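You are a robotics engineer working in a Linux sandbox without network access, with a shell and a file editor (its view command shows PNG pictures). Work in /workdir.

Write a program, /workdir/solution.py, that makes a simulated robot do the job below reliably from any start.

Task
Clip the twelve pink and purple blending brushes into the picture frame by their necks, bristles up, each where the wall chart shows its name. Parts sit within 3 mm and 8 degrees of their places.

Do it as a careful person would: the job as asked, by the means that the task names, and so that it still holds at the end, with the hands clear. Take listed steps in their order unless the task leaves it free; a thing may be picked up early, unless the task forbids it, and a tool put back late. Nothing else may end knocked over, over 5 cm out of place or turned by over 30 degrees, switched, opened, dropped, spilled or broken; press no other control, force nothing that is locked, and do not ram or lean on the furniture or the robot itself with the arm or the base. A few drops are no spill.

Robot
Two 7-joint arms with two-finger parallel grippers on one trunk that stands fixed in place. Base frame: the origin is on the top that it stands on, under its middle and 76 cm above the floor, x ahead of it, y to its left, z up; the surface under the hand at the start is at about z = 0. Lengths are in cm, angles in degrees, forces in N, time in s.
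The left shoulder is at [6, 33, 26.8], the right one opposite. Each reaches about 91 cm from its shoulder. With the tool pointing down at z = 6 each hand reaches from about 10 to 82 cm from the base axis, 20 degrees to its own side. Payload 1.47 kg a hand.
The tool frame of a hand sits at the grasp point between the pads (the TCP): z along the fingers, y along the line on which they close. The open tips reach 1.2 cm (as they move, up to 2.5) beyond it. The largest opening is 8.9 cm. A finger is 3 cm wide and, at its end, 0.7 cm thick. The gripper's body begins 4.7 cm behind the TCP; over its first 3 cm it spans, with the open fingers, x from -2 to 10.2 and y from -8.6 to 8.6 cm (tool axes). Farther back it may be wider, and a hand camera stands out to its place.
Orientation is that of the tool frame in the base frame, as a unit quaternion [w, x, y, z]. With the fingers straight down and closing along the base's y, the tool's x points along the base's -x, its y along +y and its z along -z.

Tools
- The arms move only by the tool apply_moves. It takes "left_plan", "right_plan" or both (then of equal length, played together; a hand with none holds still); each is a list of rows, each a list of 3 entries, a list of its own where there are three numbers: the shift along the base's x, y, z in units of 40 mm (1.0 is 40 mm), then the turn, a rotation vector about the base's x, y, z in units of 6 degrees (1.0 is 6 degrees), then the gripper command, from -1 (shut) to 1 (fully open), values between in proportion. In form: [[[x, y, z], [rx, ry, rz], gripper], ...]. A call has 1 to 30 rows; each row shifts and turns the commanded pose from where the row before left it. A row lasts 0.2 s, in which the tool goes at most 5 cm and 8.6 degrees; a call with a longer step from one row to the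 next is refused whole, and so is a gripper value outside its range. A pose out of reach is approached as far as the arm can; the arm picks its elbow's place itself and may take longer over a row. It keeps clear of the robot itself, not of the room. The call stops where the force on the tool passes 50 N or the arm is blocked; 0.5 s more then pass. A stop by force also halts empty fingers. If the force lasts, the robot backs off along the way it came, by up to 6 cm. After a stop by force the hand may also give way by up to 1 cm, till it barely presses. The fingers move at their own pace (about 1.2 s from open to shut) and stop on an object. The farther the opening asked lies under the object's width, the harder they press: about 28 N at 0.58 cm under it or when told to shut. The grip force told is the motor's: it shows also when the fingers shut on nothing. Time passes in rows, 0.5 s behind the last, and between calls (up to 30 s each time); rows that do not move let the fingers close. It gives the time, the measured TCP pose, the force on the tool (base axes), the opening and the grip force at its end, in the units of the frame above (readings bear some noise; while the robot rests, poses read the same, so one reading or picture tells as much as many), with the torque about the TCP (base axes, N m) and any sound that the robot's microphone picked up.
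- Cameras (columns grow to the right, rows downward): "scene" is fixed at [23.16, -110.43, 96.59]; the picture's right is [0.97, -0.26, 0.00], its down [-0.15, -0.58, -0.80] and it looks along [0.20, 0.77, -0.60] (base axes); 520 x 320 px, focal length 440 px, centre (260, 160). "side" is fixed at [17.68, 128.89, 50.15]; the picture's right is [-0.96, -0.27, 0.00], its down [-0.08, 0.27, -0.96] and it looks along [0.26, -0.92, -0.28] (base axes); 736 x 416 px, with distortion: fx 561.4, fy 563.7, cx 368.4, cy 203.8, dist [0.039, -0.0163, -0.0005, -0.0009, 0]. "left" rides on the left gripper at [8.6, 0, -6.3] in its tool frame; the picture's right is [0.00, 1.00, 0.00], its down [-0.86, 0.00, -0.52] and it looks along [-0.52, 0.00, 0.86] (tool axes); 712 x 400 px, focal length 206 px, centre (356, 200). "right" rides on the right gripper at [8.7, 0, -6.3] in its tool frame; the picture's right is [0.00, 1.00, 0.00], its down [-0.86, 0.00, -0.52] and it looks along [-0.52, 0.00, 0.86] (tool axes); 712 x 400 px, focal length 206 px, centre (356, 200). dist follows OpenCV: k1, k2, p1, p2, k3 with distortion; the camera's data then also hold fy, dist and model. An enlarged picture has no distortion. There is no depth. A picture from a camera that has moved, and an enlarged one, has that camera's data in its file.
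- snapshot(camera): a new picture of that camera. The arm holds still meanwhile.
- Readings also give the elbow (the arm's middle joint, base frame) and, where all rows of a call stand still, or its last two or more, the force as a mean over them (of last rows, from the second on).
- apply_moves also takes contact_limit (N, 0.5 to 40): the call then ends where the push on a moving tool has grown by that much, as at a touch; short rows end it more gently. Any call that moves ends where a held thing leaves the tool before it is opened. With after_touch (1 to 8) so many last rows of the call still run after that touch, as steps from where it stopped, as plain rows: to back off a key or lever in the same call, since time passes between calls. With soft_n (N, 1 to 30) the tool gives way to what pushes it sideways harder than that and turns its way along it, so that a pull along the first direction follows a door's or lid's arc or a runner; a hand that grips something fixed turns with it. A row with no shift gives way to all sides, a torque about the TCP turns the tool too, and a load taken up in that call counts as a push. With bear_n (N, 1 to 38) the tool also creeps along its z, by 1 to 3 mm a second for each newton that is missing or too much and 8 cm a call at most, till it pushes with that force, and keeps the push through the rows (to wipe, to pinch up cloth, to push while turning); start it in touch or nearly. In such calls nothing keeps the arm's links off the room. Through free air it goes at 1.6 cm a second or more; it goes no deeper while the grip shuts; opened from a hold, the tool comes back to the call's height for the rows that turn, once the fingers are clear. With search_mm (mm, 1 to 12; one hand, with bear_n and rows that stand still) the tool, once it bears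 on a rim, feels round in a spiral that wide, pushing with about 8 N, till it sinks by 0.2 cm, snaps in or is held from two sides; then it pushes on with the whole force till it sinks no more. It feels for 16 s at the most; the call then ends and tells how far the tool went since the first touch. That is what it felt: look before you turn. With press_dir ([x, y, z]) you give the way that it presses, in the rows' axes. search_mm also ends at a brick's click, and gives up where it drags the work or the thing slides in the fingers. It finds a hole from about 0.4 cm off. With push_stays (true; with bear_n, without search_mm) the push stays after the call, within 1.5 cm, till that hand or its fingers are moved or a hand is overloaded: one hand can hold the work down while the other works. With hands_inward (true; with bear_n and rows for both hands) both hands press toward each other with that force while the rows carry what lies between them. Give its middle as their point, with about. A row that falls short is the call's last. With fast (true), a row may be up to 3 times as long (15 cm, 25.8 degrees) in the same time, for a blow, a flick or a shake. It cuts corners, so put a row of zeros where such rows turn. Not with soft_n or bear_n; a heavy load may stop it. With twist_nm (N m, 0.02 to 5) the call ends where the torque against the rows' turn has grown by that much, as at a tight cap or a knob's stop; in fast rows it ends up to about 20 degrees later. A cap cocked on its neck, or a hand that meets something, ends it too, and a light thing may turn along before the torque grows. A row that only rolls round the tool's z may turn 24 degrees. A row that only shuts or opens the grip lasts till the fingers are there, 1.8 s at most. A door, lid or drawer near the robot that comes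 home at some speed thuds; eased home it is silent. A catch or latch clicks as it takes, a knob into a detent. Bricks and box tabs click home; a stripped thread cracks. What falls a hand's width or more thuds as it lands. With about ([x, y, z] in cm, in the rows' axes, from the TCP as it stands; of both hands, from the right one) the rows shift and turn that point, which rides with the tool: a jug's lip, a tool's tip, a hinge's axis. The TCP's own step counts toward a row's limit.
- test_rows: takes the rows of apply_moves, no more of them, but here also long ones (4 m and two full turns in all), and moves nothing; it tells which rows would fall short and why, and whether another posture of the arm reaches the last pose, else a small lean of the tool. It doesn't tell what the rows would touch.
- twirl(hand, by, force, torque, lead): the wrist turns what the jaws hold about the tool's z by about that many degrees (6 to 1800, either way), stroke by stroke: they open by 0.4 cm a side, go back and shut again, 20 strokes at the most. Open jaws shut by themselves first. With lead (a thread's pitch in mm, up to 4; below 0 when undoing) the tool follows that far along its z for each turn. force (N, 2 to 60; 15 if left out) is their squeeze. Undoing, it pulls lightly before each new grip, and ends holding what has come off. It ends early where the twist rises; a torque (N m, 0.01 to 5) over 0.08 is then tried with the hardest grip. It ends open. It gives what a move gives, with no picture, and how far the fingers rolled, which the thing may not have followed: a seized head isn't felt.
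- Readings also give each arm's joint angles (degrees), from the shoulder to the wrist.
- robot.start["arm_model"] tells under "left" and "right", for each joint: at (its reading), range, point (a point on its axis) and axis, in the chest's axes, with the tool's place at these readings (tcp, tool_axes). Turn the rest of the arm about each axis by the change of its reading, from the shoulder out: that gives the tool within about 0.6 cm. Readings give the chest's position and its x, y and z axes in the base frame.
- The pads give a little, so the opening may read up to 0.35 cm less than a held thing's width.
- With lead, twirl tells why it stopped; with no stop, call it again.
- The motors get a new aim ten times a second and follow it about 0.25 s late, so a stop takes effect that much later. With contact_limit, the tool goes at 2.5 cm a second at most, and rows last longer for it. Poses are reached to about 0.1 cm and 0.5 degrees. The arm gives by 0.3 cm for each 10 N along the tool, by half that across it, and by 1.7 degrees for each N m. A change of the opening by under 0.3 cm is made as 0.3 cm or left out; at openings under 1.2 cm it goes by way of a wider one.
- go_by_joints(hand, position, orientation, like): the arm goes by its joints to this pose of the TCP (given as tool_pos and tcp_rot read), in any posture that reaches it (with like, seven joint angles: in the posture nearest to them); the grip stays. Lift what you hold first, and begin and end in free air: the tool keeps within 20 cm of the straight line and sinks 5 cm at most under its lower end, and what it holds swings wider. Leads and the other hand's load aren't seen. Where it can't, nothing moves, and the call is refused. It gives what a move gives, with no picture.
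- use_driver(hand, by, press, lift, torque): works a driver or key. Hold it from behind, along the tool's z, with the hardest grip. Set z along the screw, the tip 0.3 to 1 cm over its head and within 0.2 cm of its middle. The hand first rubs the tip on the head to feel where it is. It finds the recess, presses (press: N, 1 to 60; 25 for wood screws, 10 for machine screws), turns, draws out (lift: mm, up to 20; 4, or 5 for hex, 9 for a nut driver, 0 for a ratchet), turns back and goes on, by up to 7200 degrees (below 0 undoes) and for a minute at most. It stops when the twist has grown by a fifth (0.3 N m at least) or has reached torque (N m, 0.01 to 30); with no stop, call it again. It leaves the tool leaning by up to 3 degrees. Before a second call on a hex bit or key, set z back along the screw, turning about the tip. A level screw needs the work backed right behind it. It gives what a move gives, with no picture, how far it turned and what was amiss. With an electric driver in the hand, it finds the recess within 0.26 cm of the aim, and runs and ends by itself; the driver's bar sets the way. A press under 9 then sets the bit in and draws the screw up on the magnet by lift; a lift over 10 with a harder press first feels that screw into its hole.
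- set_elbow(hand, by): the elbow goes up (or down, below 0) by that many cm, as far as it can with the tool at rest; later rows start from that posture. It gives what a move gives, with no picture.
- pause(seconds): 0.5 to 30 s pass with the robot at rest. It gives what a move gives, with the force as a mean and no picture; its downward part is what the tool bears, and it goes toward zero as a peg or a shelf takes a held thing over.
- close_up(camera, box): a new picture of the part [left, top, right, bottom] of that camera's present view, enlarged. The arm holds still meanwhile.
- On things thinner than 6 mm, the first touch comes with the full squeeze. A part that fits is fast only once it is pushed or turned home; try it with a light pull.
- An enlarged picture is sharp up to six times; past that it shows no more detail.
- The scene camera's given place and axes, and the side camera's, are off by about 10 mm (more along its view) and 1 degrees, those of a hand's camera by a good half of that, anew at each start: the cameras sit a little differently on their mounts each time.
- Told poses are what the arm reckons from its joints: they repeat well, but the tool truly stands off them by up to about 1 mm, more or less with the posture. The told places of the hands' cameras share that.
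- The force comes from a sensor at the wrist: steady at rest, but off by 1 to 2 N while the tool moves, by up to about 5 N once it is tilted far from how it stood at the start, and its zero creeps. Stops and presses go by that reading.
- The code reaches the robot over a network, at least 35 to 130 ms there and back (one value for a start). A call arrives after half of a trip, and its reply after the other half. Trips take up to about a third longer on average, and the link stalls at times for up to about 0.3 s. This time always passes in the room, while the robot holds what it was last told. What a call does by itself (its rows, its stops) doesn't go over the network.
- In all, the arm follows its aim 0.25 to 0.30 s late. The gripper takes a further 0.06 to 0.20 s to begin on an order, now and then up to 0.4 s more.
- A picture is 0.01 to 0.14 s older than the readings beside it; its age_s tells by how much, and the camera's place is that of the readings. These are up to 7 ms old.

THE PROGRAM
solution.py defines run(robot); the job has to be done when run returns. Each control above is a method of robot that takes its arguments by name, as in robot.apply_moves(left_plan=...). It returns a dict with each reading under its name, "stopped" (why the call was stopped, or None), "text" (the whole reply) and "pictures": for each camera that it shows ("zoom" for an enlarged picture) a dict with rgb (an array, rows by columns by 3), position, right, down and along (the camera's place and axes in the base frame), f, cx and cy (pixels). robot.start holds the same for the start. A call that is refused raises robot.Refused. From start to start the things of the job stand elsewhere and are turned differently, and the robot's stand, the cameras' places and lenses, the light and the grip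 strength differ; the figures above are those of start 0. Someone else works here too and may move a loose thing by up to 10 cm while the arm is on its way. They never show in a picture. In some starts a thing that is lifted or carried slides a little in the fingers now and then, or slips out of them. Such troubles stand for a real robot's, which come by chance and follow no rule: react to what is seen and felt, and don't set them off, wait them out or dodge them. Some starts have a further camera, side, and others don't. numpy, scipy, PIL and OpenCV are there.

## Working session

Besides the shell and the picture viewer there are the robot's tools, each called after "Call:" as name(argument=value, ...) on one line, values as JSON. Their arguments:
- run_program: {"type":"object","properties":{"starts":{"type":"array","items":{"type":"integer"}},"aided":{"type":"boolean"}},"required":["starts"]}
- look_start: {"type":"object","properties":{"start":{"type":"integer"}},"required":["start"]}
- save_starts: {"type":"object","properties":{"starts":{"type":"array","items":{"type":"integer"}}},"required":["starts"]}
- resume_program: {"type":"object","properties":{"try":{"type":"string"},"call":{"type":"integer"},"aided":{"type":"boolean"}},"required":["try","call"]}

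Start 0 reads:
clock: 0.0
left_tool_pos: [40.08, 23.13, 26.78]
left_tcp_rot: [0.0, 0.001, 1.0, 0.0]
left_force: [0.0, 0.0, 0.0]
left_wrist_torque: [0.0, 0.0, 0.0]
left_opening: 8.88
left_grasp_force: 0.1
left_joint angles: [70.2, -34.9, -43.6, 132.3, -24.1, 75.8, -141.6]
left_elbow: [4.8, 47.1, 52.99]
right_tool_pos: [44.06, -14.1, 26.68]
right_tcp_rot: [-0.001, 0.0, 1.0, 0.0]
right_force: [0.0, 0.0, 0.0]
right_wrist_torque: [0.0, 0.0, 0.0]
right_opening: 8.88
right_grasp_force: 0.1
right_joint angles: [66.5, -12.4, -37.0, 120.9, -7.9, 69.3, -147.0]
right_elbow: [8.0, -36.29, 56.3]
chest position: [0.01, -0.01, 26.78]
chest axes: [[1.0, -0.0002, 0.0], [0.0002, 1.0, 0.0], [0.0, 0.0, 1.0]]
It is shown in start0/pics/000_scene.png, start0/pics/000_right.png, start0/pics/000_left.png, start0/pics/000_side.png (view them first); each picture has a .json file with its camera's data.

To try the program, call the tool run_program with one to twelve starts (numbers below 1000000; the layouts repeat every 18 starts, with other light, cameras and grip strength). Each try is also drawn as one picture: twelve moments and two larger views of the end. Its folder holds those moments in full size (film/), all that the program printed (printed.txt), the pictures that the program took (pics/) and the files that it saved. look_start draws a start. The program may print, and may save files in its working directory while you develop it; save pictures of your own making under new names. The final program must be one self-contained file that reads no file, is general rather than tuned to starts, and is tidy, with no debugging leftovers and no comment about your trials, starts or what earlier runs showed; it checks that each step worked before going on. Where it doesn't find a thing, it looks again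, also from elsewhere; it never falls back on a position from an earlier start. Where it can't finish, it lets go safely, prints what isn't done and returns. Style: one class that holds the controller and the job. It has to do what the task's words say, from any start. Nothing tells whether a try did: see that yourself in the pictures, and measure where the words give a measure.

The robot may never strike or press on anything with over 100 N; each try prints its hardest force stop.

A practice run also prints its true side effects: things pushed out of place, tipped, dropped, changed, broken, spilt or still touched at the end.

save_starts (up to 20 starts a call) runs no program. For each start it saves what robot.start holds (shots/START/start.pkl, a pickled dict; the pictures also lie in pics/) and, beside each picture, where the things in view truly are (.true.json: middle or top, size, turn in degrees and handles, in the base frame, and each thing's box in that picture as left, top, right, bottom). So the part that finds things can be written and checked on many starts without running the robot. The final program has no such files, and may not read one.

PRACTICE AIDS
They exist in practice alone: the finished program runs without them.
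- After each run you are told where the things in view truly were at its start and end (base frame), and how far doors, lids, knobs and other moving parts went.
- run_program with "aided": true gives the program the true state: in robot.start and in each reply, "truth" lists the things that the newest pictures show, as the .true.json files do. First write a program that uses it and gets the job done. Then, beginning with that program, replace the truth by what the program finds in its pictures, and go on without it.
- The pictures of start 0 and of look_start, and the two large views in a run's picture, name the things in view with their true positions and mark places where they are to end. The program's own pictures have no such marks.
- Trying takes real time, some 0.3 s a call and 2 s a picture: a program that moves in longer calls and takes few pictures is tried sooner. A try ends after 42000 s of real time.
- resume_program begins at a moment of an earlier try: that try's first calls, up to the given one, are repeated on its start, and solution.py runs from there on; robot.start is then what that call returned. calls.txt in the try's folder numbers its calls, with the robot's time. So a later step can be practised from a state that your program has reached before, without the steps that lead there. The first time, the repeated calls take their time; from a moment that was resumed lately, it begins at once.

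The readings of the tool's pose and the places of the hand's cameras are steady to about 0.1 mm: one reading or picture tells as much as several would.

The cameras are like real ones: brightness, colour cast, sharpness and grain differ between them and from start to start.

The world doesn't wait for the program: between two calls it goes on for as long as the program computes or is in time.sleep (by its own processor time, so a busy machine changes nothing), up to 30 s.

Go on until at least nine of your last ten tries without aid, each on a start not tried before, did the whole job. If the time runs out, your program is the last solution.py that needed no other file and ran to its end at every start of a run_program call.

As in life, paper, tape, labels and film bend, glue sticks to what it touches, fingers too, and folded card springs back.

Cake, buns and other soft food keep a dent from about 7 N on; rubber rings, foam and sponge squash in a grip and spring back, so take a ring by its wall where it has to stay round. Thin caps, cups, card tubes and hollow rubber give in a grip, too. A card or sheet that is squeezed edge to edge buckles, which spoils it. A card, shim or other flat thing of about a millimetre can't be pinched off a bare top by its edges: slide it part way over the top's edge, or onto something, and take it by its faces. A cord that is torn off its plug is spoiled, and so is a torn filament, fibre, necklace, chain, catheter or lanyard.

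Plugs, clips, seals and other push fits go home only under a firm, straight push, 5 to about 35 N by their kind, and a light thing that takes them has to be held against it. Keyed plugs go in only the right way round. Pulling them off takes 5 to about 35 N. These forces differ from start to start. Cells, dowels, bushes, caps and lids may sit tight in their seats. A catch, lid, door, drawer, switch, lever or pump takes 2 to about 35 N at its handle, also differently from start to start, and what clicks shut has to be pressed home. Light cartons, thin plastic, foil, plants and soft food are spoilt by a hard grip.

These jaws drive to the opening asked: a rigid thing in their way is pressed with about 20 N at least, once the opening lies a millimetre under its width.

```bash
cd /workdir; ls -laR . | head -60; cat start0/pics/*.json; nproc; free -g; python3 -V; pip list 2>/dev/null
```

```text
.:
total 16
drwxr-xr-x  4 agent agent 4096 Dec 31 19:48 .
drwxr-xr-x 22 root  root  4096 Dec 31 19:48 ..
drwxr-xr-x  2 agent agent 4096 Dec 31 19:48 pics
drwxr-xr-x  3 agent agent 4096 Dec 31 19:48 start0

./pics:
total 8
drwxr-xr-x 2 agent agent 4096 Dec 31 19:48 .
drwxr-xr-x 4 agent agent 4096 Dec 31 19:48 ..

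./start0:
total 12
drwxr-xr-x 3 agent agent 4096 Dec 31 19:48 .
drwxr-xr-x 4 agent agent 4096 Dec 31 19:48 ..
drwxr-xr-x 2 agent agent 4096 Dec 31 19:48 pics

./start0/pics:
total 1544
drwxr-xr-x 2 agent agent   4096 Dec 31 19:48 .
drwxr-xr-x 3 agent agent   4096 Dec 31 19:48 ..
-rw-r--r-- 1 agent agent    192 Jan  1  1970 000_left.json
-rw-r--r-- 1 agent agent 423487 Jan  1  1970 000_left.png
-rw-r--r-- 1 agent agent    192 Jan  1  1970 000_right.json
-rw-r--r-- 1 agent agent 466042 Jan  1  1970 000_right.png
-rw-r--r-- 1 agent agent    195 Jan  1  1970 000_scene.json
-rw-r--r-- 1 agent agent 280606 Jan  1  1970 000_scene.png
-rw-r--r-- 1 agent agent    275 Jan  1  1970 000_side.json
-rw-r--r-- 1 agent agent 377402 Jan  1  1970 000_side.png
{"position": [31.49, 23.24, 33.12], "right": [-0.0008, 1.0, -0.0003], "down": [0.8549, 0.0008, 0.5188], "along": [0.5188, 0.0001, -0.8549], "f": 206.5, "cx": 356.0, "cy": 200.0, "age_s": 0.12}{"position": [35.33, -14.08, 32.87], "right": [-0.0018, 1.0, -0.0005], "down": [0.856, 0.0017, 0.5169], "along": [0.5169, 0.0005, -0.856], "f": 206.5, "cx": 356.0, "cy": 200.0, "age_s": 0.124}{"position": [23.16, -110.43, 96.59], "right": [0.9667, -0.2559, 0.0], "down": [-0.1546, -0.5838, -0.7971], "along": [0.204, 0.7705, -0.6039], "f": 439.6, "cx": 260.0, "cy": 160.0, "age_s": 0.12}{"position": [17.68, 128.89, 50.15], "right": [-0.9619, -0.2733, 0.0], "down": [-0.0777, 0.2735, -0.9587], "along": [0.262, -0.9222, -0.2843], "f": 561.4, "cx": 368.4, "cy": 203.8, "fy": 563.7, "dist": [0.039, -0.0163, -0.0005, -0.0009, 0], "model": "radial", "age_s": 0.125}2
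               total        used        free      shared  buff/cache   available
Mem:               3           0           3           0           0           3
Swap:              0           0           0
Python 3.13.15
```

View /workdir/start0/pics/000_scene.png

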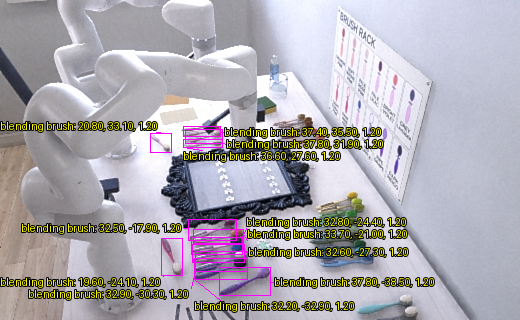

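View /workdir/start0/pics/000_right.png

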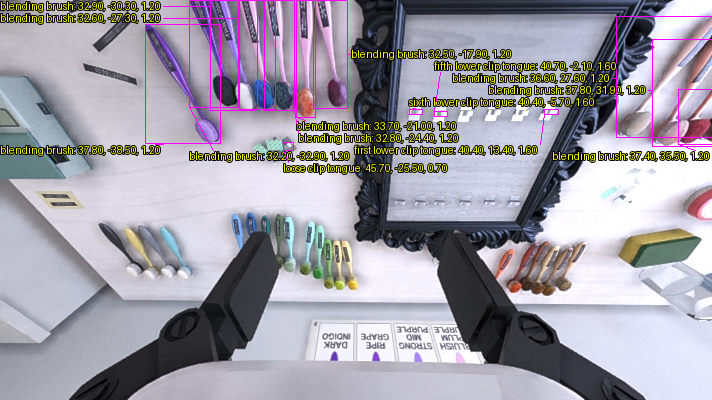

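View /workdir/start0/pics/000_left.png

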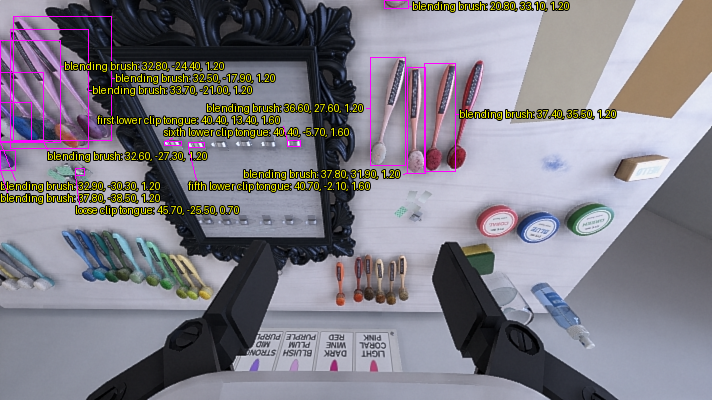

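View /workdir/start0/pics/000_side.png

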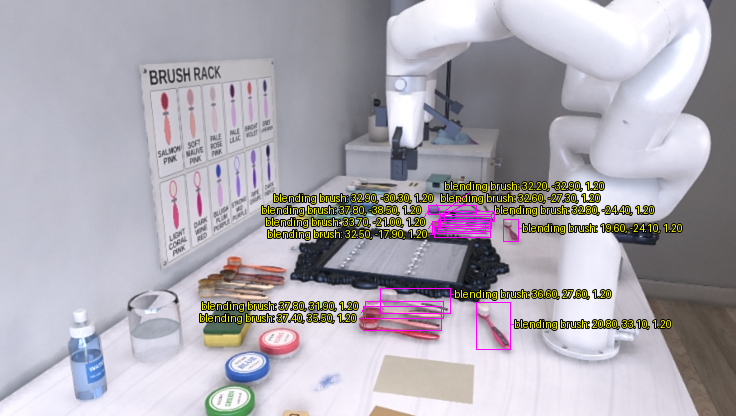

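Call:
save_starts(starts=[0,1,2,3,4,5,6,7,8,9,10,11,12,13,14,15,16,17])

```text
shots/0: start.pkl, pics/000_scene.true.json, pics/000_right.true.json, pics/000_left.true.json, pics/000_side.true.json
shots/1: start.pkl, pics/000_scene.true.json, pics/000_right.true.json, pics/000_left.true.json, pics/000_side.true.json
shots/2: start.pkl, pics/000_scene.true.json, pics/000_right.true.json, pics/000_left.true.json, pics/000_side.true.json
shots/3: start.pkl, pics/000_scene.true.json, pics/000_right.true.json, pics/000_left.true.json, pics/000_side.true.json
shots/4: start.pkl, pics/000_scene.true.json, pics/000_right.true.json, pics/000_left.true.json, pics/000_side.true.json
shots/5: start.pkl, pics/000_scene.true.json, pics/000_right.true.json, pics/000_left.true.json, pics/000_side.true.json
shots/6: start.pkl, pics/000_scene.true.json, pics/000_right.true.json, pics/000_left.true.json, pics/000_side.true.json
shots/7: start.pkl, pics/000_scene.true.json, pics/000_right.true.json, pics/000_left.true.json, pics/000_side.true.json
shots/8: start.pkl, pics/000_scene.true.json, pics/000_right.true.json, pics/000_left.true.json, pics/000_side.true.json
shots/9: start.pkl, pics/000_scene.true.json, pics/000_right.true.json, pics/000_left.true.json, pics/000_side.true.json
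shots/10: start.pkl, pics/000_scene.true.json, pics/000_right.true.json, pics/000_left.true.json, pics/000_side.true.json
shots/11: start.pkl, pics/000_scene.true.json, pics/000_right.true.json, pics/000_left.true.json, pics/000_side.true.json
shots/12: start.pkl, pics/000_scene.true.json, pics/000_right.true.json, pics/000_left.true.json, pics/000_side.true.json
shots/13: start.pkl, pics/000_scene.true.json, pics/000_right.true.json, pics/000_left.true.json, pics/000_side.true.json
shots/14: start.pkl, pics/000_scene.true.json, pics/000_right.true.json, pics/000_left.true.json, pics/000_side.true.json
shots/15: start.pkl, pics/000_scene.true.json, pics/000_right.true.json, pics/000_left.true.json, pics/000_side.true.json
shots/16: start.pkl, pics/000_scene.true.json, pics/000_right.true.json, pics/000_left.true.json, pics/000_side.true.json
shots/17: start.pkl, pics/000_scene.true.json, pics/000_right.true.json, pics/000_left.true.json, pics/000_side.true.json
```

```bash
cd /workdir; python3 -c "
import numpy, scipy, PIL, cv2
print(numpy.__version__, scipy.__version__, PIL.__version__, cv2.__version__)
import importlib.metadata as m
print([d.metadata['Name'] for d in m.distributions()])
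"; fc-list | head; find / -name "*.ttf" -o -name "*.otf" 2>/dev/null | head; df -h /workdir
```

```text
2.3.5 1.16.1 12.3.0 4.12.0
['opencv-python-headless', 'PyOpenGL', 'scipy', 'pillow', 'fsspec', 'numpy', 'absl-py', 'glfw', 'mujoco', 'etils', 'typing_extensions', 'importlib_resources', 'zipp']
Filesystem      Size  Used Avail Use% Mounted on
/dev/vda        252G  1.4G   80G   2% /bash: fc-list: command not found
```

```bash
cd /workdir; ls -R shots/0 shots/1; cat shots/0/pics/000_right.true.json; echo; cat shots/0/pics/000_scene.true.json; python3 -c "
import pickle
d=pickle.load(open('shots/0/start.pkl','rb'))
for k,v in d.items():
    if k=='pictures':
        for c,p in v.items(): print(c,{a:(b if a!='rgb' else b.shape) for a,b in p.items()})
    else: print(k,repr(v))
"
```

```text
shots/0:
pics
start.pkl

shots/0/pics:
000_left.json
000_left.png
000_left.true.json
000_right.json
000_right.png
000_right.true.json
000_scene.json
000_scene.png
000_scene.true.json
000_side.json
000_side.png
000_side.true.json

shots/1:
pics
start.pkl

shots/1/pics:
000_left.json
000_left.png
000_left.true.json
000_right.json
000_right.png
000_right.true.json
000_scene.json
000_scene.png
000_scene.true.json
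000_side.json
000_side.png
000_side.true.json
{"time_s": 0.0, "things": [{"name": "blending brush", "centre": [37.4, 35.5, 1.2], "size": [14.9, 2.4, 2.4], "yaw": -1.0, "tilt": 0, "foot_top_z": [0.0, 2.4], "box": [678, 89, 712, 144]}, {"name": "blending brush", "centre": [37.8, 31.9, 1.2], "size": [14.9, 2.5, 2.4], "yaw": 8.0, "tilt": 0, "foot_top_z": [0.0, 2.4], "box": [652, 39, 712, 146]}, {"name": "blending brush", "centre": [36.6, 27.6, 1.2], "size": [14.9, 2.3, 2.4], "yaw": -11.0, "tilt": 0, "foot_top_z": [0.0, 2.4], "box": [616, 16, 712, 137]}, {"name": "blending brush", "centre": [32.5, -17.9, 1.2], "size": [14.9, 2.5, 2.4], "yaw": 9.0, "tilt": 0, "foot_top_z": [0.0, 2.4], "box": [313, 0, 347, 108]}, {"name": "blending brush", "centre": [33.7, -21.0, 1.2], "size": [14.9, 2.5, 2.4], "yaw": -5.0, "tilt": 0, "foot_top_z": [0.0, 2.4], "box": [296, 0, 315, 117]}, {"name": "blending brush", "centre": [32.8, -24.4, 1.2], "size": [14.9, 2.4, 2.4], "yaw": -1.0, "tilt": 0, "foot_top_z": [0.0, 2.4], "box": [264, 0, 294, 110]}, {"name": "blending brush", "centre": [20.8, 33.1, 1.2], "size": [14.9, 2.3, 2.4], "yaw": -66.0, "tilt": 0, "foot_top_z": [0.0, 2.4]}, {"name": "blending brush", "centre": [19.6, -24.1, 1.2], "size": [14.9, 2.3, 2.4], "yaw": -77.0, "tilt": 0, "foot_top_z": [0.0, 2.4]}, {"name": "blending brush", "centre": [32.6, -27.3, 1.2], "size": [14.9, 2.6, 2.4], "yaw": 1.0, "tilt": 0, "foot_top_z": [0.0, 2.4], "box": [239, 0, 275, 109]}, {"name": "blending brush", "centre": [32.9, -30.3, 1.2], "size": [14.9, 2.3, 2.4], "yaw": 5.0, "tilt": 0, "foot_top_z": [0.0, 2.4], "box": [210, 0, 257, 110]}, {"name": "blending brush", "centre": [37.8, -38.5, 1.2], "size": [14.9, 2.3, 2.4], "yaw": 14.0, "tilt": 0, "foot_top_z": [0.0, 2.4], "box": [145, 24, 220, 143]}, {"name": "blending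 brush", "centre": [32.2, -32.9, 1.2], "size": [14.9, 2.6, 2.4], "yaw": 4.0, "tilt": 0, "foot_top_z": [0.0, 2.4], "box": [189, 0, 238, 107]}, {"name": "sixth lower clip tongue", "centre": [40.4, -5.7, 1.6], "moves": "turns", "axis": [-1.0, 0.02, 0.0], "pivot": [40.4, -5.1, 1.1], "now": -0.0, "shut_open": [0.0, 28.0], "box": [409, 109, 422, 114]}, {"name": "first lower clip tongue", "centre": [40.4, 13.4, 1.6], "moves": "turns", "axis": [-1.0, 0.01, 0.0], "pivot": [40.4, 14.0, 1.1], "now": -0.0, "shut_open": [0.0, 28.0], "box": [544, 109, 558, 114]}, {"name": "fifth lower clip tongue", "centre": [40.7, -2.1, 1.6], "moves": "turns", "axis": [-1.0, -0.03, 0.0], "pivot": [40.7, -1.5, 1.1], "now": -0.0, "shut_open": [0.0, 28.0], "box": [434, 111, 447, 116]}, {"name": "loose clip tongue", "centre": [45.7, -25.5, 0.7], "moves": "turns", "axis": [0.86, 0.51, 0.0], "pivot": [46.0, -26.0, 0.2], "now": -0.0, "shut_open": [0.0, 28.0], "box": [283, 142, 293, 150]}]}
{"time_s": 0.0, "things": [{"name": "blending brush", "centre": [37.4, 35.5, 1.2], "size": [14.9, 2.4, 2.4], "yaw": -1.0, "tilt": 0, "foot_top_z": [0.0, 2.4], "box": [183, 126, 220, 136]}, {"name": "blending brush", "centre": [37.8, 31.9, 1.2], "size": [14.9, 2.5, 2.4], "yaw": 8.0, "tilt": 0, "foot_top_z": [0.0, 2.4], "box": [185, 129, 222, 143]}, {"name": "blending brush", "centre": [36.6, 27.6, 1.2], "size": [14.9, 2.3, 2.4], "yaw": -11.0, "tilt": 0, "foot_top_z": [0.0, 2.4], "box": [183, 139, 222, 147]}, {"name": "blending brush", "centre": [32.5, -17.9, 1.2], "size": [14.9, 2.5, 2.4], "yaw": 9.0, "tilt": 0, "foot_top_z": [0.0, 2.4], "box": [188, 219, 236, 240]}, {"name": "blending brush", "centre": [33.7, -21.0, 1.2], "size": [14.9, 2.5, 2.4], "yaw": -5.0, "tilt": 0, "foot_top_z": [0.0, 2.4], "box": [193, 229, 243, 243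]}, {"name": "blending brush", "centre": [32.8, -24.4, 1.2], "size": [14.9, 2.4, 2.4], "yaw": -1.0, "tilt": 0, "foot_top_z": [0.0, 2.4], "box": [191, 237, 242, 254]}, {"name": "blending brush", "centre": [20.8, 33.1, 1.2], "size": [14.9, 2.3, 2.4], "yaw": -66.0, "tilt": 0, "foot_top_z": [0.0, 2.4], "box": [150, 133, 171, 152]}, {"name": "blending brush", "centre": [19.6, -24.1, 1.2], "size": [14.9, 2.3, 2.4], "yaw": -77.0, "tilt": 0, "foot_top_z": [0.0, 2.4], "box": [161, 238, 182, 275]}, {"name": "blending brush", "centre": [32.6, -27.3, 1.2], "size": [14.9, 2.6, 2.4], "yaw": 1.0, "tilt": 0, "foot_top_z": [0.0, 2.4], "box": [192, 244, 244, 262]}, {"name": "blending brush", "centre": [32.9, -30.3, 1.2], "size": [14.9, 2.3, 2.4], "yaw": 5.0, "tilt": 0, "foot_top_z": [0.0, 2.4], "box": [195, 251, 247, 271]}, {"name": "blending brush", "centre": [37.8, -38.5, 1.2], "size": [14.9, 2.3, 2.4], "yaw": 14.0, "tilt": 0, "foot_top_z": [0.0, 2.4], "box": [219, 267, 270, 295]}, {"name": "blending brush", "centre": [32.2, -32.9, 1.2], "size": [14.9, 2.6, 2.4], "yaw": 4.0, "tilt": 0, "foot_top_z": [0.0, 2.4], "box": [194, 258, 247, 279]}, {"name": "sixth lower clip tongue", "centre": [40.4, -5.7, 1.6], "moves": "turns", "axis": [-1.0, 0.02, 0.0], "pivot": [40.4, -5.1, 1.1], "now": -0.0, "shut_open": [0.0, 28.0]}, {"name": "first lower clip tongue", "centre": [40.4, 13.4, 1.6], "moves": "turns", "axis": [-1.0, 0.01, 0.0], "pivot": [40.4, 14.0, 1.1], "now": -0.0, "shut_open": [0.0, 28.0]}, {"name": "fifth lower clip tongue", "centre": [40.7, -2.1, 1.6], "moves": "turns", "axis": [-1.0, -0.03, 0.0], "pivot": [40.7, -1.5, 1.1], "now": -0.0, "shut_open": [0.0, 28.0]}, {"name": "loose clip tongue", "centre": [45.7, -25.5, 0.7], "moves": "turns", "axis": [0.86, 0.51, 0.0], "pivot": [46.0, -26.0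, 0.2], "now": -0.0, "shut_open": [0.0, 28.0]}]}stopped None
text 'clock: 0.0\nleft_tool_pos: [40.08, 23.13, 26.78]\nleft_tcp_rot: [0.0, 0.001, 1.0, 0.0]\nleft_force: [0.0, 0.0, 0.0]\nleft_wrist_torque: [0.0, 0.0, 0.0]\nleft_opening: 8.88\nleft_grasp_force: 0.1\nleft_joint angles: [70.2, -34.9, -43.6, 132.3, -24.1, 75.8, -141.6]\nleft_elbow: [4.8, 47.1, 52.99]\nright_tool_pos: [44.06, -14.1, 26.68]\nright_tcp_rot: [-0.001, 0.0, 1.0, 0.0]\nright_force: [0.0, 0.0, 0.0]\nright_wrist_torque: [0.0, 0.0, 0.0]\nright_opening: 8.88\nright_grasp_force: 0.1\nright_joint angles: [66.5, -12.4, -37.0, 120.9, -7.9, 69.3, -147.0]\nright_elbow: [8.0, -36.29, 56.3]\nchest position: [0.01, -0.01, 26.78]\nchest axes: [[1.0, -0.0002, 0.0], [0.0002, 1.0, 0.0], [0.0, 0.0, 1.0]]'
clock 0.0
left_tool_pos [40.08, 23.13, 26.78]
left_tcp_rot [0.0, 0.001, 1.0, 0.0]
left_force [0.0, 0.0, 0.0]
left_wrist_torque [0.0, 0.0, 0.0]
left_opening 8.88
left_grasp_force 0.1
left_joint angles [70.2, -34.9, -43.6, 132.3, -24.1, 75.8, -141.6]
left_elbow [4.8, 47.1, 52.99]
right_tool_pos [44.06, -14.1, 26.68]
right_tcp_rot [-0.001, 0.0, 1.0, 0.0]
right_force [0.0, 0.0, 0.0]
right_wrist_torque [0.0, 0.0, 0.0]
right_opening 8.88
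right_grasp_force 0.1
right_joint angles [66.5, -12.4, -37.0, 120.9, -7.9, 69.3, -147.0]
right_elbow [8.0, -36.29, 56.3]
chest position [0.01, -0.01, 26.78]
chest axes [[1.0, -0.0002, 0.0], [0.0002, 1.0, 0.0], [0.0, 0.0, 1.0]]
scene {'position': array([  23.16, -110.43,   96.59]), 'right': array([ 0.9667, -0.2559,  0.    ]), 'down': array([-0.1546, -0.5838, -0.7971]), 'along': array([ 0.204 ,  0.7705, -0.6039]), 'f': 439.6, 'cx': 260.0, 'cy': 160.0, 'age_s': 0.12, 'rgb': (320, 520, 3)}
right {'position': array([ 35.33, -14.08,  32.87]), 'right': array([-1.8e-03,  1.0e+00, -5.0e-04]), 'down': array([0.856 , 0.0017, 0.5169]), 'along': array([ 5.169e-01,  5.000e-04, -8.560e-01]), 'f': 206.5, 'cx': 356.0, 'cy': 200.0, 'age_s': 0.124, 'rgb': (400, 712, 3)}
left {'position': array([31.49, 23.24, 33.12]), 'right': array([-8.e-04,  1.e+00, -3.e-04]), 'down': array([8.549e-01, 8.000e-04, 5.188e-01]), 'along': array([ 5.188e-01,  1.000e-04, -8.549e-01]), 'f': 206.5, 'cx': 356.0, 'cy': 200.0, 'age_s': 0.12, 'rgb': (400, 712, 3)}
side {'position': array([ 17.68, 128.89,  50.15]), 'right': array([-0.9619, -0.2733,  0.    ]), 'down': array([-0.0777,  0.2735, -0.9587]), 'along': array([ 0.262 , -0.9222, -0.2843]), 'f': 561.4, 'cx': 368.4, 'cy': 203.8, 'fy': 563.7, 'dist': array([ 0.039 , -0.0163, -0.0005, -0.0009,  0.    ]), 'model': 'radial', 'age_s': 0.125, 'rgb': (416, 736, 3)}
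arm_model {'left': {'at': [70.2, -34.95, -43.63, 132.28, -24.08, 75.84, -141.62], 'range': [[-175.0, 175.0], [-116.0, 118.0], [-175.0, 175.0], [-3.0, 181.0], [-175.0, 175.0], [-95.0, 178.0], [-175.0, 175.0]], 'point': [[6.0, 33.0, 0.0], [6.0, 33.0, 0.0], [0.31, 48.79, 24.02], [4.78, 47.09, 26.2], [34.11, 27.85, 24.68], [34.11, 27.85, 24.68], [40.07, 23.13, 14.98]], 'axis': [[0.0, 0.0, -1.0], [0.9409, 0.3387, 0.0], [0.194, -0.539, -0.8197], [0.4894, 0.7773, -0.3953], [-0.7596, 0.6027, 0.2447], [0.6216, 0.7833, 0.0004], [-0.0002, -0.0004, 1.0]], 'slides': [False, False, False, False, False, False, False], 'tcp': [40.07, 23.13, 0.0], 'tool_axes': [[-1.0, 0.001, -0.0002], [0.001, 1.0, 0.0004], [0.0002, 0.0004, -1.0]]}, 'right': {'at': [66.51, -12.43, -36.96, 120.92, -7.86, 69.34, -146.98], 'range': [[-175.0, 175.0], [-116.0, 118.0], [-175.0, 175.0], [-3.0, 181.0], [-175.0, 175.0], [-95.0, 178.0], [-175.0, 175.0]], 'point': [[6.0, -33.0, 0.0], [6.0, -33.0, 0.0], [3.49, -38.78, 28.62], [8.01, -36.28, 29.52], [37.73, -18.24, 24.57], [37.73, -18.24, 24.57], [44.08, -14.09, 14.86]], 'axis': [[0.0, 0.0, 1.0], [-0.9171, 0.3986, 0.0], [-0.0858, -0.1974, 0.9766], [-0.4989, 0.857, 0.1294], [0.784, 0.5098, -0.3542], [-0.5447, 0.8386, 0.0014], [-0.002, 0.0004, -1.0]], 'slides': [False, False, False, False, False, False, False], 'tcp': [44.05, -14.09, -0.12], 'tool_axes': [[-1.0, 0.0003, 0.002], [0.0003, 1.0, 0.0004], [-0.002, 0.0004, -1.0]]}}
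```

```bash
cd /workdir; mkdir -p tmp; python3 -c "
import pickle,json,cv2,numpy as np,glob
for s in range(18):
    d=pickle.load(open(f'shots/{s}/start.pkl','rb'))
    t=json.load(open(f'shots/{s}/pics/000_scene.true.json'))['things']
    print('START',s,d['left_tool_pos'],d['right_tool_pos'],d['left_tcp_rot'],d['chest position'],[(c,p['rgb'].shape[:2],p['f']) for c,p in d['pictures'].items()])
    print('   ',[(x['centre'][0],x['centre'][1],x['yaw']) for x in t if x['name']=='blending brush'])
    print('   ',[(x['name'],x['centre'],x.get('axis')) for x in t if x['name']!='blending brush'])
for cam in ['scene','left','right']:
  for k in range(2):
    ims=[]
    for s in range(k*9,k*9+9):
        im=cv2.imread(f'shots/{s}/pics/000_{cam}.png'); im=cv2.resize(im,(640,370)); cv2.putText(im,str(s),(5,25),0,1,(0,0,255),2); ims.append(im)
    cv2.imwrite(f'tmp/{cam}{k}.png',np.vstack([np.hstack(ims[i*3:i*3+3]) for i in range(3)]))
"
```

```text
START 0 [40.08, 23.13, 26.78] [44.06, -14.1, 26.68] [0.0, 0.001, 1.0, 0.0] [0.01, -0.01, 26.78] [('scene', (320, 520), 439.6), ('right', (400, 712), 206.5), ('left', (400, 712), 206.5), ('side', (416, 736), 561.4)]
    [(37.4, 35.5, -1.0), (37.8, 31.9, 8.0), (36.6, 27.6, -11.0), (32.5, -17.9, 9.0), (33.7, -21.0, -5.0), (32.8, -24.4, -1.0), (20.8, 33.1, -66.0), (19.6, -24.1, -77.0), (32.6, -27.3, 1.0), (32.9, -30.3, 5.0), (37.8, -38.5, 14.0), (32.2, -32.9, 4.0)]
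    [('sixth lower clip tongue', [40.4, -5.7, 1.6], [-1.0, 0.02, 0.0]), ('first lower clip tongue', [40.4, 13.4, 1.6], [-1.0, 0.01, 0.0]), ('fifth lower clip tongue', [40.7, -2.1, 1.6], [-1.0, -0.03, 0.0]), ('loose clip tongue', [45.7, -25.5, 0.7], [0.86, 0.51, 0.0])]
START 1 [47.38, 46.73, 29.14] [39.03, 2.78, 34.01] [0.0, 0.0, 1.0, 0.001] [0.0, 0.0, 26.81] [('scene', (320, 520), 341.0), ('right', (400, 712), 206.5), ('left', (400, 712), 206.5), ('side', (416, 736), 504.3)]
    [(37.4, 45.5, -1.0), (37.8, 41.9, 8.0), (37.5, 37.7, -10.0), (32.5, -7.9, 9.0), (33.7, -11.0, -5.0), (32.8, -14.4, -1.0), (21.8, 43.6, -107.0), (20.3, -15.3, -86.0), (32.6, -17.3, 1.0), (32.9, -20.3, 5.0), (31.5, -28.0, 8.0), (32.2, -22.9, 4.0), (37.1, 49.2, -1.0)]
    [('backing paper', [50.9, 45.9, 0.1], None), ('backing paper', [50.7, 43.4, 0.1], None), ('loose clip tongue', [55.3, 44.7, 0.7], [0.87, -0.5, 0.0])]
START 2 [41.57, 20.32, 33.09] [38.53, -7.14, 31.6] [0.0, 0.0, 1.0, 0.0] [0.0, 0.03, 26.81] [('scene', (320, 520), 314.5), ('right', (400, 712), 206.5), ('left', (400, 712), 206.5), ('side', (416, 736), 544.3)]
    [(37.4, 35.5, -1.0), (37.8, 31.9, 8.0), (36.8, 27.4, -9.0), (32.5, -17.9, 9.0), (33.7, -21.0, -5.0), (32.8, -24.4, -1.0), (21.1, 36.4, -42.0), (18.5, -24.8, -82.0), (32.6, -27.3, 1.0), (32.9, -30.3, 5.0), (39.8, -38.0, 7.0), (32.2, -32.9, 4.0)]
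    [('sixth lower clip tongue', [40.4, -5.7, 1.6], [-1.0, 0.02, 0.0]), ('fifth lower clip tongue', [40.7, -2.1, 1.6], [-1.0, -0.03, 0.0]), ('fourth lower clip tongue', [40.6, 1.6, 1.6], [-1.0, 0.0, 0.0]), ('first lower clip tongue', [40.4, 13.4, 1.6], [-1.0, 0.01, 0.0])]
START 3 [42.76, 31.29, 28.24] [45.39, -8.83, 25.77] [0.0, 0.0, 1.0, 0.0] [-0.0, -0.01, 26.8] [('scene', (320, 520), 308.9), ('right', (400, 712), 206.5), ('left', (400, 712), 206.5), ('side', (416, 736), 561.4)]
    [(37.4, 40.5, -1.0), (37.8, 36.9, 8.0), (36.6, 32.6, -11.0), (32.5, -12.9, 9.0), (33.7, -16.0, -5.0), (32.8, -19.4, -1.0), (19.5, 39.7, -109.0), (19.5, -19.3, 74.0), (32.6, -22.3, 1.0), (32.9, -25.3, 5.0), (41.2, -33.6, 33.0), (32.2, -27.9, 4.0)]
    [('sixth lower clip tongue', [40.4, -0.7, 1.6], [-1.0, 0.02, 0.0]), ('fifth lower clip tongue', [40.7, 2.9, 1.6], [-1.0, -0.03, 0.0]), ('sixth upper clip tongue', [55.7, -1.3, 1.6], [-1.0, 0.01, 0.0]), ('loose clip tongue', [45.7, -20.5, 0.7], [0.86, 0.51, 0.0])]
START 4 [41.0, 21.39, 25.09] [36.91, -13.09, 32.92] [-0.001, 0.0, 1.0, 0.001] [-0.01, -0.01, 26.82] [('scene', (320, 520), 336.3), ('right', (400, 712), 206.5), ('left', (400, 712), 206.5), ('side', (416, 736), 430.9)]
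    [(37.4, 35.5, -1.0), (39.1, 31.8, 7.0), (36.6, 27.6, -11.0), (32.5, -17.9, 9.0), (33.7, -21.0, -5.0), (32.8, -24.4, -1.0), (21.5, 36.9, -98.0), (19.6, -26.2, -89.0), (32.6, -27.3, 1.0), (32.9, -30.3, 5.0), (41.5, -39.0, 29.0), (32.2, -32.9, 4.0)]
    [('first lower clip tongue', [40.4, 13.4, 1.6], [-1.0, 0.01, 0.0]), ('second lower clip tongue', [40.5, 9.5, 1.6], [-1.0, 0.03, 0.0]), ('third lower clip tongue', [40.5, 5.5, 1.6], [-1.0, 0.0, 0.0]), ('first upper clip tongue', [55.8, 14.4, 1.6], [-1.0, -0.04, 0.0])]
START 5 [37.79, 10.24, 32.6] [40.87, -21.74, 26.46] [0.0, 0.0, 1.0, 0.001] [-0.01, -0.01, 26.8] [('scene', (320, 520), 288.5), ('right', (400, 712), 206.5), ('left', (400, 712), 206.5), ('side', (416, 736), 554.3)]
    [(37.4, 25.5, -1.0), (37.8, 21.9, 8.0), (36.6, 17.6, -11.0), (32.5, -27.9, 9.0), (33.7, -31.0, -5.0), (32.8, -34.4, -1.0), (20.3, 24.0, -107.0), (18.6, -38.2, -63.0), (32.9, -37.3, 0.0), (32.9, -40.3, 5.0), (40.3, -47.4, 5.0), (32.2, -42.9, 4.0)]
    [('sixth lower clip tongue', [40.4, -15.7, 1.6], [-1.0, 0.02, 0.0]), ('fifth lower clip tongue', [40.7, -12.1, 1.6], [-1.0, -0.03, 0.0]), ('fourth lower clip tongue', [40.6, -8.4, 1.6], [-1.0, 0.0, 0.0]), ('loose clip tongue', [45.7, -35.5, 0.7], [0.86, 0.51, 0.0])]
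START 6 [44.42, 12.79, 26.63] [42.38, -31.25, 24.56] [0.0, 0.001, 1.0, 0.0] [-0.02, 0.01, 26.8] [('scene', (320, 520), 439.6), ('right', (400, 712), 206.5), ('left', (400, 712), 206.5), ('side', (416, 736), 487.9)]
    [(37.4, 25.5, -1.0), (37.8, 21.9, 8.0), (36.6, 17.6, -11.0), (32.5, -27.9, 9.0), (33.7, -31.0, -5.0), (32.8, -34.4, -1.0), (21.8, 23.3, -59.0), (18.2, -38.9, -84.0), (32.6, -37.3, 1.0), (32.9, -40.3, 5.0), (43.4, -47.7, 7.0), (32.2, -42.9, 4.0)]
    [('loose clip tongue', [45.7, -35.5, 0.7], [0.86, 0.51, 0.0]), ('backing paper', [45.4, -37.5, 1.0], None), ('adhesive clip', [45.6, -35.4, 0.1], None), ('loose clip tongue', [47.2, -38.0, 0.8], [0.01, -1.0, -0.01])]
START 7 [45.1, 20.52, 28.11] [36.41, -14.62, 32.08] [0.0, 0.0, 1.0, 0.0] [-0.0, 0.02, 26.81] [('scene', (320, 520), 313.8), ('right', (400, 712), 206.5), ('left', (400, 712), 206.5), ('side', (416, 736), 522.5)]
    [(37.4, 30.5, -1.0), (37.8, 26.9, 8.0), (36.6, 22.6, -11.0), (32.5, -22.9, 9.0), (33.7, -26.0, -5.0), (32.8, -29.4, -1.0), (20.2, 28.8, 79.0), (21.1, -32.0, -85.0), (32.6, -32.3, 1.0), (32.9, -35.3, 5.0), (37.8, -43.0, 16.0), (32.2, -37.9, 4.0)]
    [('first lower clip tongue', [40.4, 8.4, 1.6], [-1.0, 0.01, 0.0]), ('backing paper', [50.7, 28.4, 0.1], None), ('backing paper', [54.3, 26.8, 0.1], None), ('backing paper', [53.2, 29.0, 0.1], None)]
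START 8 [37.77, 26.74, 31.33] [45.24, -9.58, 26.46] [0.0, 0.0, 1.0, 0.0] [-0.0, -0.0, 26.79] [('scene', (320, 520), 265.4), ('right', (400, 712), 206.5), ('left', (400, 712), 206.5), ('side', (416, 736), 426.5)]
    [(37.4, 35.5, -1.0), (37.8, 31.9, 8.0), (36.6, 27.6, -11.0), (32.5, -17.9, 9.0), (33.7, -21.0, -5.0), (32.8, -24.4, -1.0), (19.4, 39.0, -32.0), (18.1, -28.3, 82.0), (32.6, -27.3, 1.0), (32.9, -30.3, 5.0), (38.9, -39.2, 33.0), (32.2, -32.9, 4.0)]
    [('sixth lower clip tongue', [40.4, -5.7, 1.6], [-1.0, 0.02, 0.0]), ('fifth lower clip tongue', [40.7, -2.1, 1.6], [-1.0, -0.03, 0.0]), ('sixth upper clip tongue', [55.7, -6.3, 1.6], [-1.0, 0.01, 0.0]), ('fourth lower clip tongue', [40.6, 1.6, 1.6], [-1.0, 0.0, 0.0])]
START 9 [37.05, 12.75, 30.94] [34.56, -18.43, 34.64] [0.0, 0.0, 1.0, 0.0] [0.0, 0.01, 26.82] [('scene', (320, 520), 326.1), ('right', (400, 712), 206.5), ('left', (400, 712), 206.5), ('side', (416, 736), 561.4)]
    [(37.4, 25.5, -1.0), (37.2, 21.8, 1.0), (35.6, 16.1, -2.0), (32.5, -27.9, 9.0), (33.7, -31.0, -5.0), (32.8, -34.4, -1.0), (18.5, 21.0, -6.0), (19.3, -36.1, 93.0), (32.6, -37.3, 1.0), (32.9, -40.3, 5.0), (40.2, -48.8, 6.0), (32.2, -42.9, 4.0)]
    [('first lower clip tongue', [40.4, 3.4, 1.6], [-1.0, 0.01, 0.0]), ('second lower clip tongue', [40.5, -0.5, 1.6], [-1.0, 0.03, 0.0]), ('sixth lower clip tongue', [40.4, -15.7, 1.6], [-1.0, 0.02, 0.0]), ('third lower clip tongue', [40.5, -4.5, 1.6], [-1.0, 0.0, 0.0])]
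START 10 [41.32, 20.8, 31.79] [38.67, -6.37, 28.41] [0.0, 0.001, 1.0, 0.001] [0.01, 0.0, 26.8] [('scene', (320, 520), 439.6), ('right', (400, 712), 206.5), ('left', (400, 712), 206.5), ('side', (416, 736), 561.4)]
    [(37.4, 35.5, -1.0), (37.8, 31.9, 8.0), (36.6, 27.6, -11.0), (32.5, -17.9, 9.0), (33.7, -21.0, -5.0), (32.8, -24.4, -1.0), (21.8, 37.3, -97.0), (18.7, -29.0, -100.0), (32.6, -27.3, 1.0), (32.9, -30.3, 5.0), (37.6, -39.1, 8.0), (32.2, -32.9, 4.0)]
    [('sixth lower clip tongue', [40.4, -5.7, 1.6], [-1.0, 0.02, 0.0]), ('fifth lower clip tongue', [40.7, -2.1, 1.6], [-1.0, -0.03, 0.0]), ('fourth lower clip tongue', [40.6, 1.6, 1.6], [-1.0, 0.0, 0.0]), ('third lower clip tongue', [40.5, 5.5, 1.6], [-1.0, 0.0, 0.0])]
START 11 [35.21, 17.1, 32.47] [36.43, -14.37, 32.9] [0.0, 0.0, 1.0, 0.0] [-0.0, -0.0, 26.79] [('scene', (320, 520), 338.5), ('right', (400, 712), 206.5), ('left', (400, 712), 206.5), ('side', (416, 736), 425.3)]
    [(32.4, 30.5, -1.0), (32.8, 26.9, 8.0), (31.6, 22.6, -11.0), (27.5, -22.9, 9.0), (28.7, -26.0, -5.0), (27.8, -29.4, -1.0), (17.8, 30.8, -89.0), (15.1, -35.4, -94.0), (27.6, -32.3, 1.0), (27.9, -35.3, 5.0), (29.3, -42.7, 20.0), (27.2, -37.9, 4.0)]
    [('sixth lower clip tongue', [35.4, -10.7, 1.6], [-1.0, 0.02, 0.0]), ('first lower clip tongue', [35.4, 8.4, 1.6], [-1.0, 0.01, 0.0]), ('fifth lower clip tongue', [35.7, -7.1, 1.6], [-1.0, -0.03, 0.0]), ('fourth lower clip tongue', [35.6, -3.4, 1.6], [-1.0, 0.0, 0.0])]
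START 12 [37.96, 9.49, 29.96] [40.96, -21.63, 29.1] [-0.001, 0.001, 1.0, 0.001] [-0.02, 0.0, 26.8] [('scene', (320, 520), 417.5), ('right', (400, 712), 206.5), ('left', (400, 712), 206.5), ('side', (416, 736), 495.4)]
    [(37.4, 25.5, -1.0), (37.8, 21.9, 8.0), (36.6, 17.6, -11.0), (32.5, -27.9, 9.0), (33.2, -31.0, -4.0), (32.8, -34.4, -1.0), (20.2, 28.1, -140.0), (18.6, -38.4, -81.0), (32.6, -37.3, 1.0), (32.9, -40.3, 5.0), (44.2, -47.7, 17.0), (32.2, -42.9, 4.0)]
    [('sixth lower clip tongue', [40.4, -15.7, 1.6], [-1.0, 0.02, 0.0]), ('fifth lower clip tongue', [40.7, -12.1, 1.6], [-1.0, -0.03, 0.0]), ('first lower clip tongue', [40.4, 3.4, 1.6], [-1.0, 0.01, 0.0]), ('second lower clip tongue', [40.5, -0.5, 1.6], [-1.0, 0.03, 0.0])]
START 13 [40.69, 34.58, 27.54] [38.71, -5.71, 31.59] [0.0, 0.0, 1.0, 0.0] [-0.0, -0.0, 26.8] [('scene', (320, 520), 342.0), ('right', (400, 712), 206.5), ('left', (400, 712), 206.5), ('side', (416, 736), 493.7)]
    [(37.4, 40.5, -1.0), (37.7, 36.9, 8.0), (36.6, 32.6, -11.0), (32.5, -12.9, 9.0), (33.5, -15.6, 0.0), (32.8, -19.4, -1.0), (21.5, 41.5, -76.0), (19.4, -24.1, -89.0), (32.6, -22.3, 1.0), (32.9, -25.3, 5.0), (41.3, -34.0, 38.0), (32.2, -27.9, 4.0), (37.1, 44.3, -1.0)]
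    [('backing paper', [50.7, 38.4, 0.1], None), ('backing paper', [50.9, 40.9, 0.1], None), ('sixth lower clip tongue', [40.4, -0.7, 1.6], [-1.0, 0.02, 0.0])]
START 14 [44.69, 33.04, 26.07] [45.79, -6.71, 27.0] [0.0, 0.002, 1.0, 0.001] [-0.0, 0.01, 26.79] [('scene', (320, 520), 283.1), ('right', (400, 712), 206.5), ('left', (400, 712), 206.5), ('side', (416, 736), 427.8)]
    [(37.4, 40.5, -1.0), (37.8, 36.9, 8.0), (36.6, 32.6, -11.0), (32.5, -12.9, 9.0), (33.7, -16.0, -5.0), (32.8, -19.4, -1.0), (19.5, 42.6, -85.0), (19.8, -19.9, -75.0), (32.6, -22.3, 1.0), (32.9, -25.3, 5.0), (41.0, -34.5, 18.0), (32.2, -27.9, 4.0)]
    [('sixth lower clip tongue', [40.4, -0.7, 1.6], [-1.0, 0.02, 0.0]), ('backing paper', [50.7, 38.4, 0.1], None), ('fifth lower clip tongue', [40.7, 2.9, 1.6], [-1.0, -0.03, 0.0]), ('sixth upper clip tongue', [55.7, -1.3, 1.6], [-1.0, 0.01, 0.0])]
START 15 [47.46, 42.92, 33.17] [50.38, -2.19, 27.41] [0.0, 0.0, 1.0, 0.0] [-0.0, 0.0, 26.81] [('scene', (320, 520), 289.9), ('right', (400, 712), 206.5), ('left', (400, 712), 206.5), ('side', (416, 736), 466.2)]
    [(37.4, 40.5, -1.0), (37.8, 36.9, 8.0), (38.2, 32.4, -8.0), (32.5, -12.9, 9.0), (33.7, -16.0, -5.0), (32.8, -19.4, -1.0), (17.9, 38.6, -69.0), (20.0, -24.0, 100.0), (32.6, -22.3, 1.0), (32.9, -25.3, 5.0), (38.0, -33.2, 17.0), (32.2, -27.9, 4.0)]
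    [('sixth upper clip tongue', [55.7, -1.3, 1.6], [-1.0, 0.01, 0.0]), ('fifth upper clip tongue', [55.9, 2.4, 1.6], [-1.0, 0.02, 0.0]), ('fourth upper clip tongue', [55.8, 5.8, 1.6], [-1.0, 0.03, 0.0]), ('sixth lower clip tongue', [40.4, -0.7, 1.6], [-1.0, 0.02, 0.0])]
START 16 [38.0, 26.57, 31.94] [37.66, -10.79, 34.58] [0.0, -0.001, 1.0, 0.001] [-0.0, -0.0, 26.8] [('scene', (320, 520), 307.9), ('right', (400, 712), 206.5), ('left', (400, 712), 206.5), ('side', (416, 736), 428.1)]
    [(37.4, 35.5, -1.0), (37.8, 31.9, 8.0), (36.6, 27.6, -11.0), (32.5, -17.9, 9.0), (33.7, -21.0, -5.0), (32.8, -24.4, -1.0), (18.8, 35.5, -81.0), (18.8, -29.7, -90.0), (32.6, -27.3, 1.0), (32.9, -30.3, 5.0), (36.0, -37.9, 21.0), (31.7, -32.8, 3.0), (37.1, 39.2, -1.0)]
    [('first lower clip tongue', [40.4, 13.4, 1.6], [-1.0, 0.01, 0.0]), ('sixth lower clip tongue', [40.4, -5.7, 1.6], [-1.0, 0.02, 0.0]), ('fifth lower clip tongue', [40.7, -2.1, 1.6], [-1.0, -0.03, 0.0])]
START 17 [41.49, 20.58, 34.3] [45.7, -7.66, 25.38] [0.0, 0.0, 1.0, 0.0] [0.01, 0.01, 26.79] [('scene', (320, 520), 313.6), ('right', (400, 712), 206.5), ('left', (400, 712), 206.5), ('side', (416, 736), 525.1)]
    [(37.4, 35.5, -1.0), (37.8, 31.9, 8.0), (38.2, 27.5, -7.0), (32.5, -17.9, 9.0), (33.1, -20.6, 2.0), (32.8, -24.4, -1.0), (22.4, 37.8, -87.0), (19.9, -24.0, -90.0), (32.6, -27.3, 1.0), (32.9, -30.3, 5.0), (39.7, -38.2, 9.0), (31.2, -33.0, 2.0)]
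    [('sixth lower clip tongue', [40.4, -5.7, 1.6], [-1.0, 0.02, 0.0]), ('fifth lower clip tongue', [40.7, -2.1, 1.6], [-1.0, -0.03, 0.0]), ('sixth upper clip tongue', [55.7, -6.3, 1.6], [-1.0, 0.01, 0.0]), ('fourth lower clip tongue', [40.6, 1.6, 1.6], [-1.0, 0.0, 0.0])]
```

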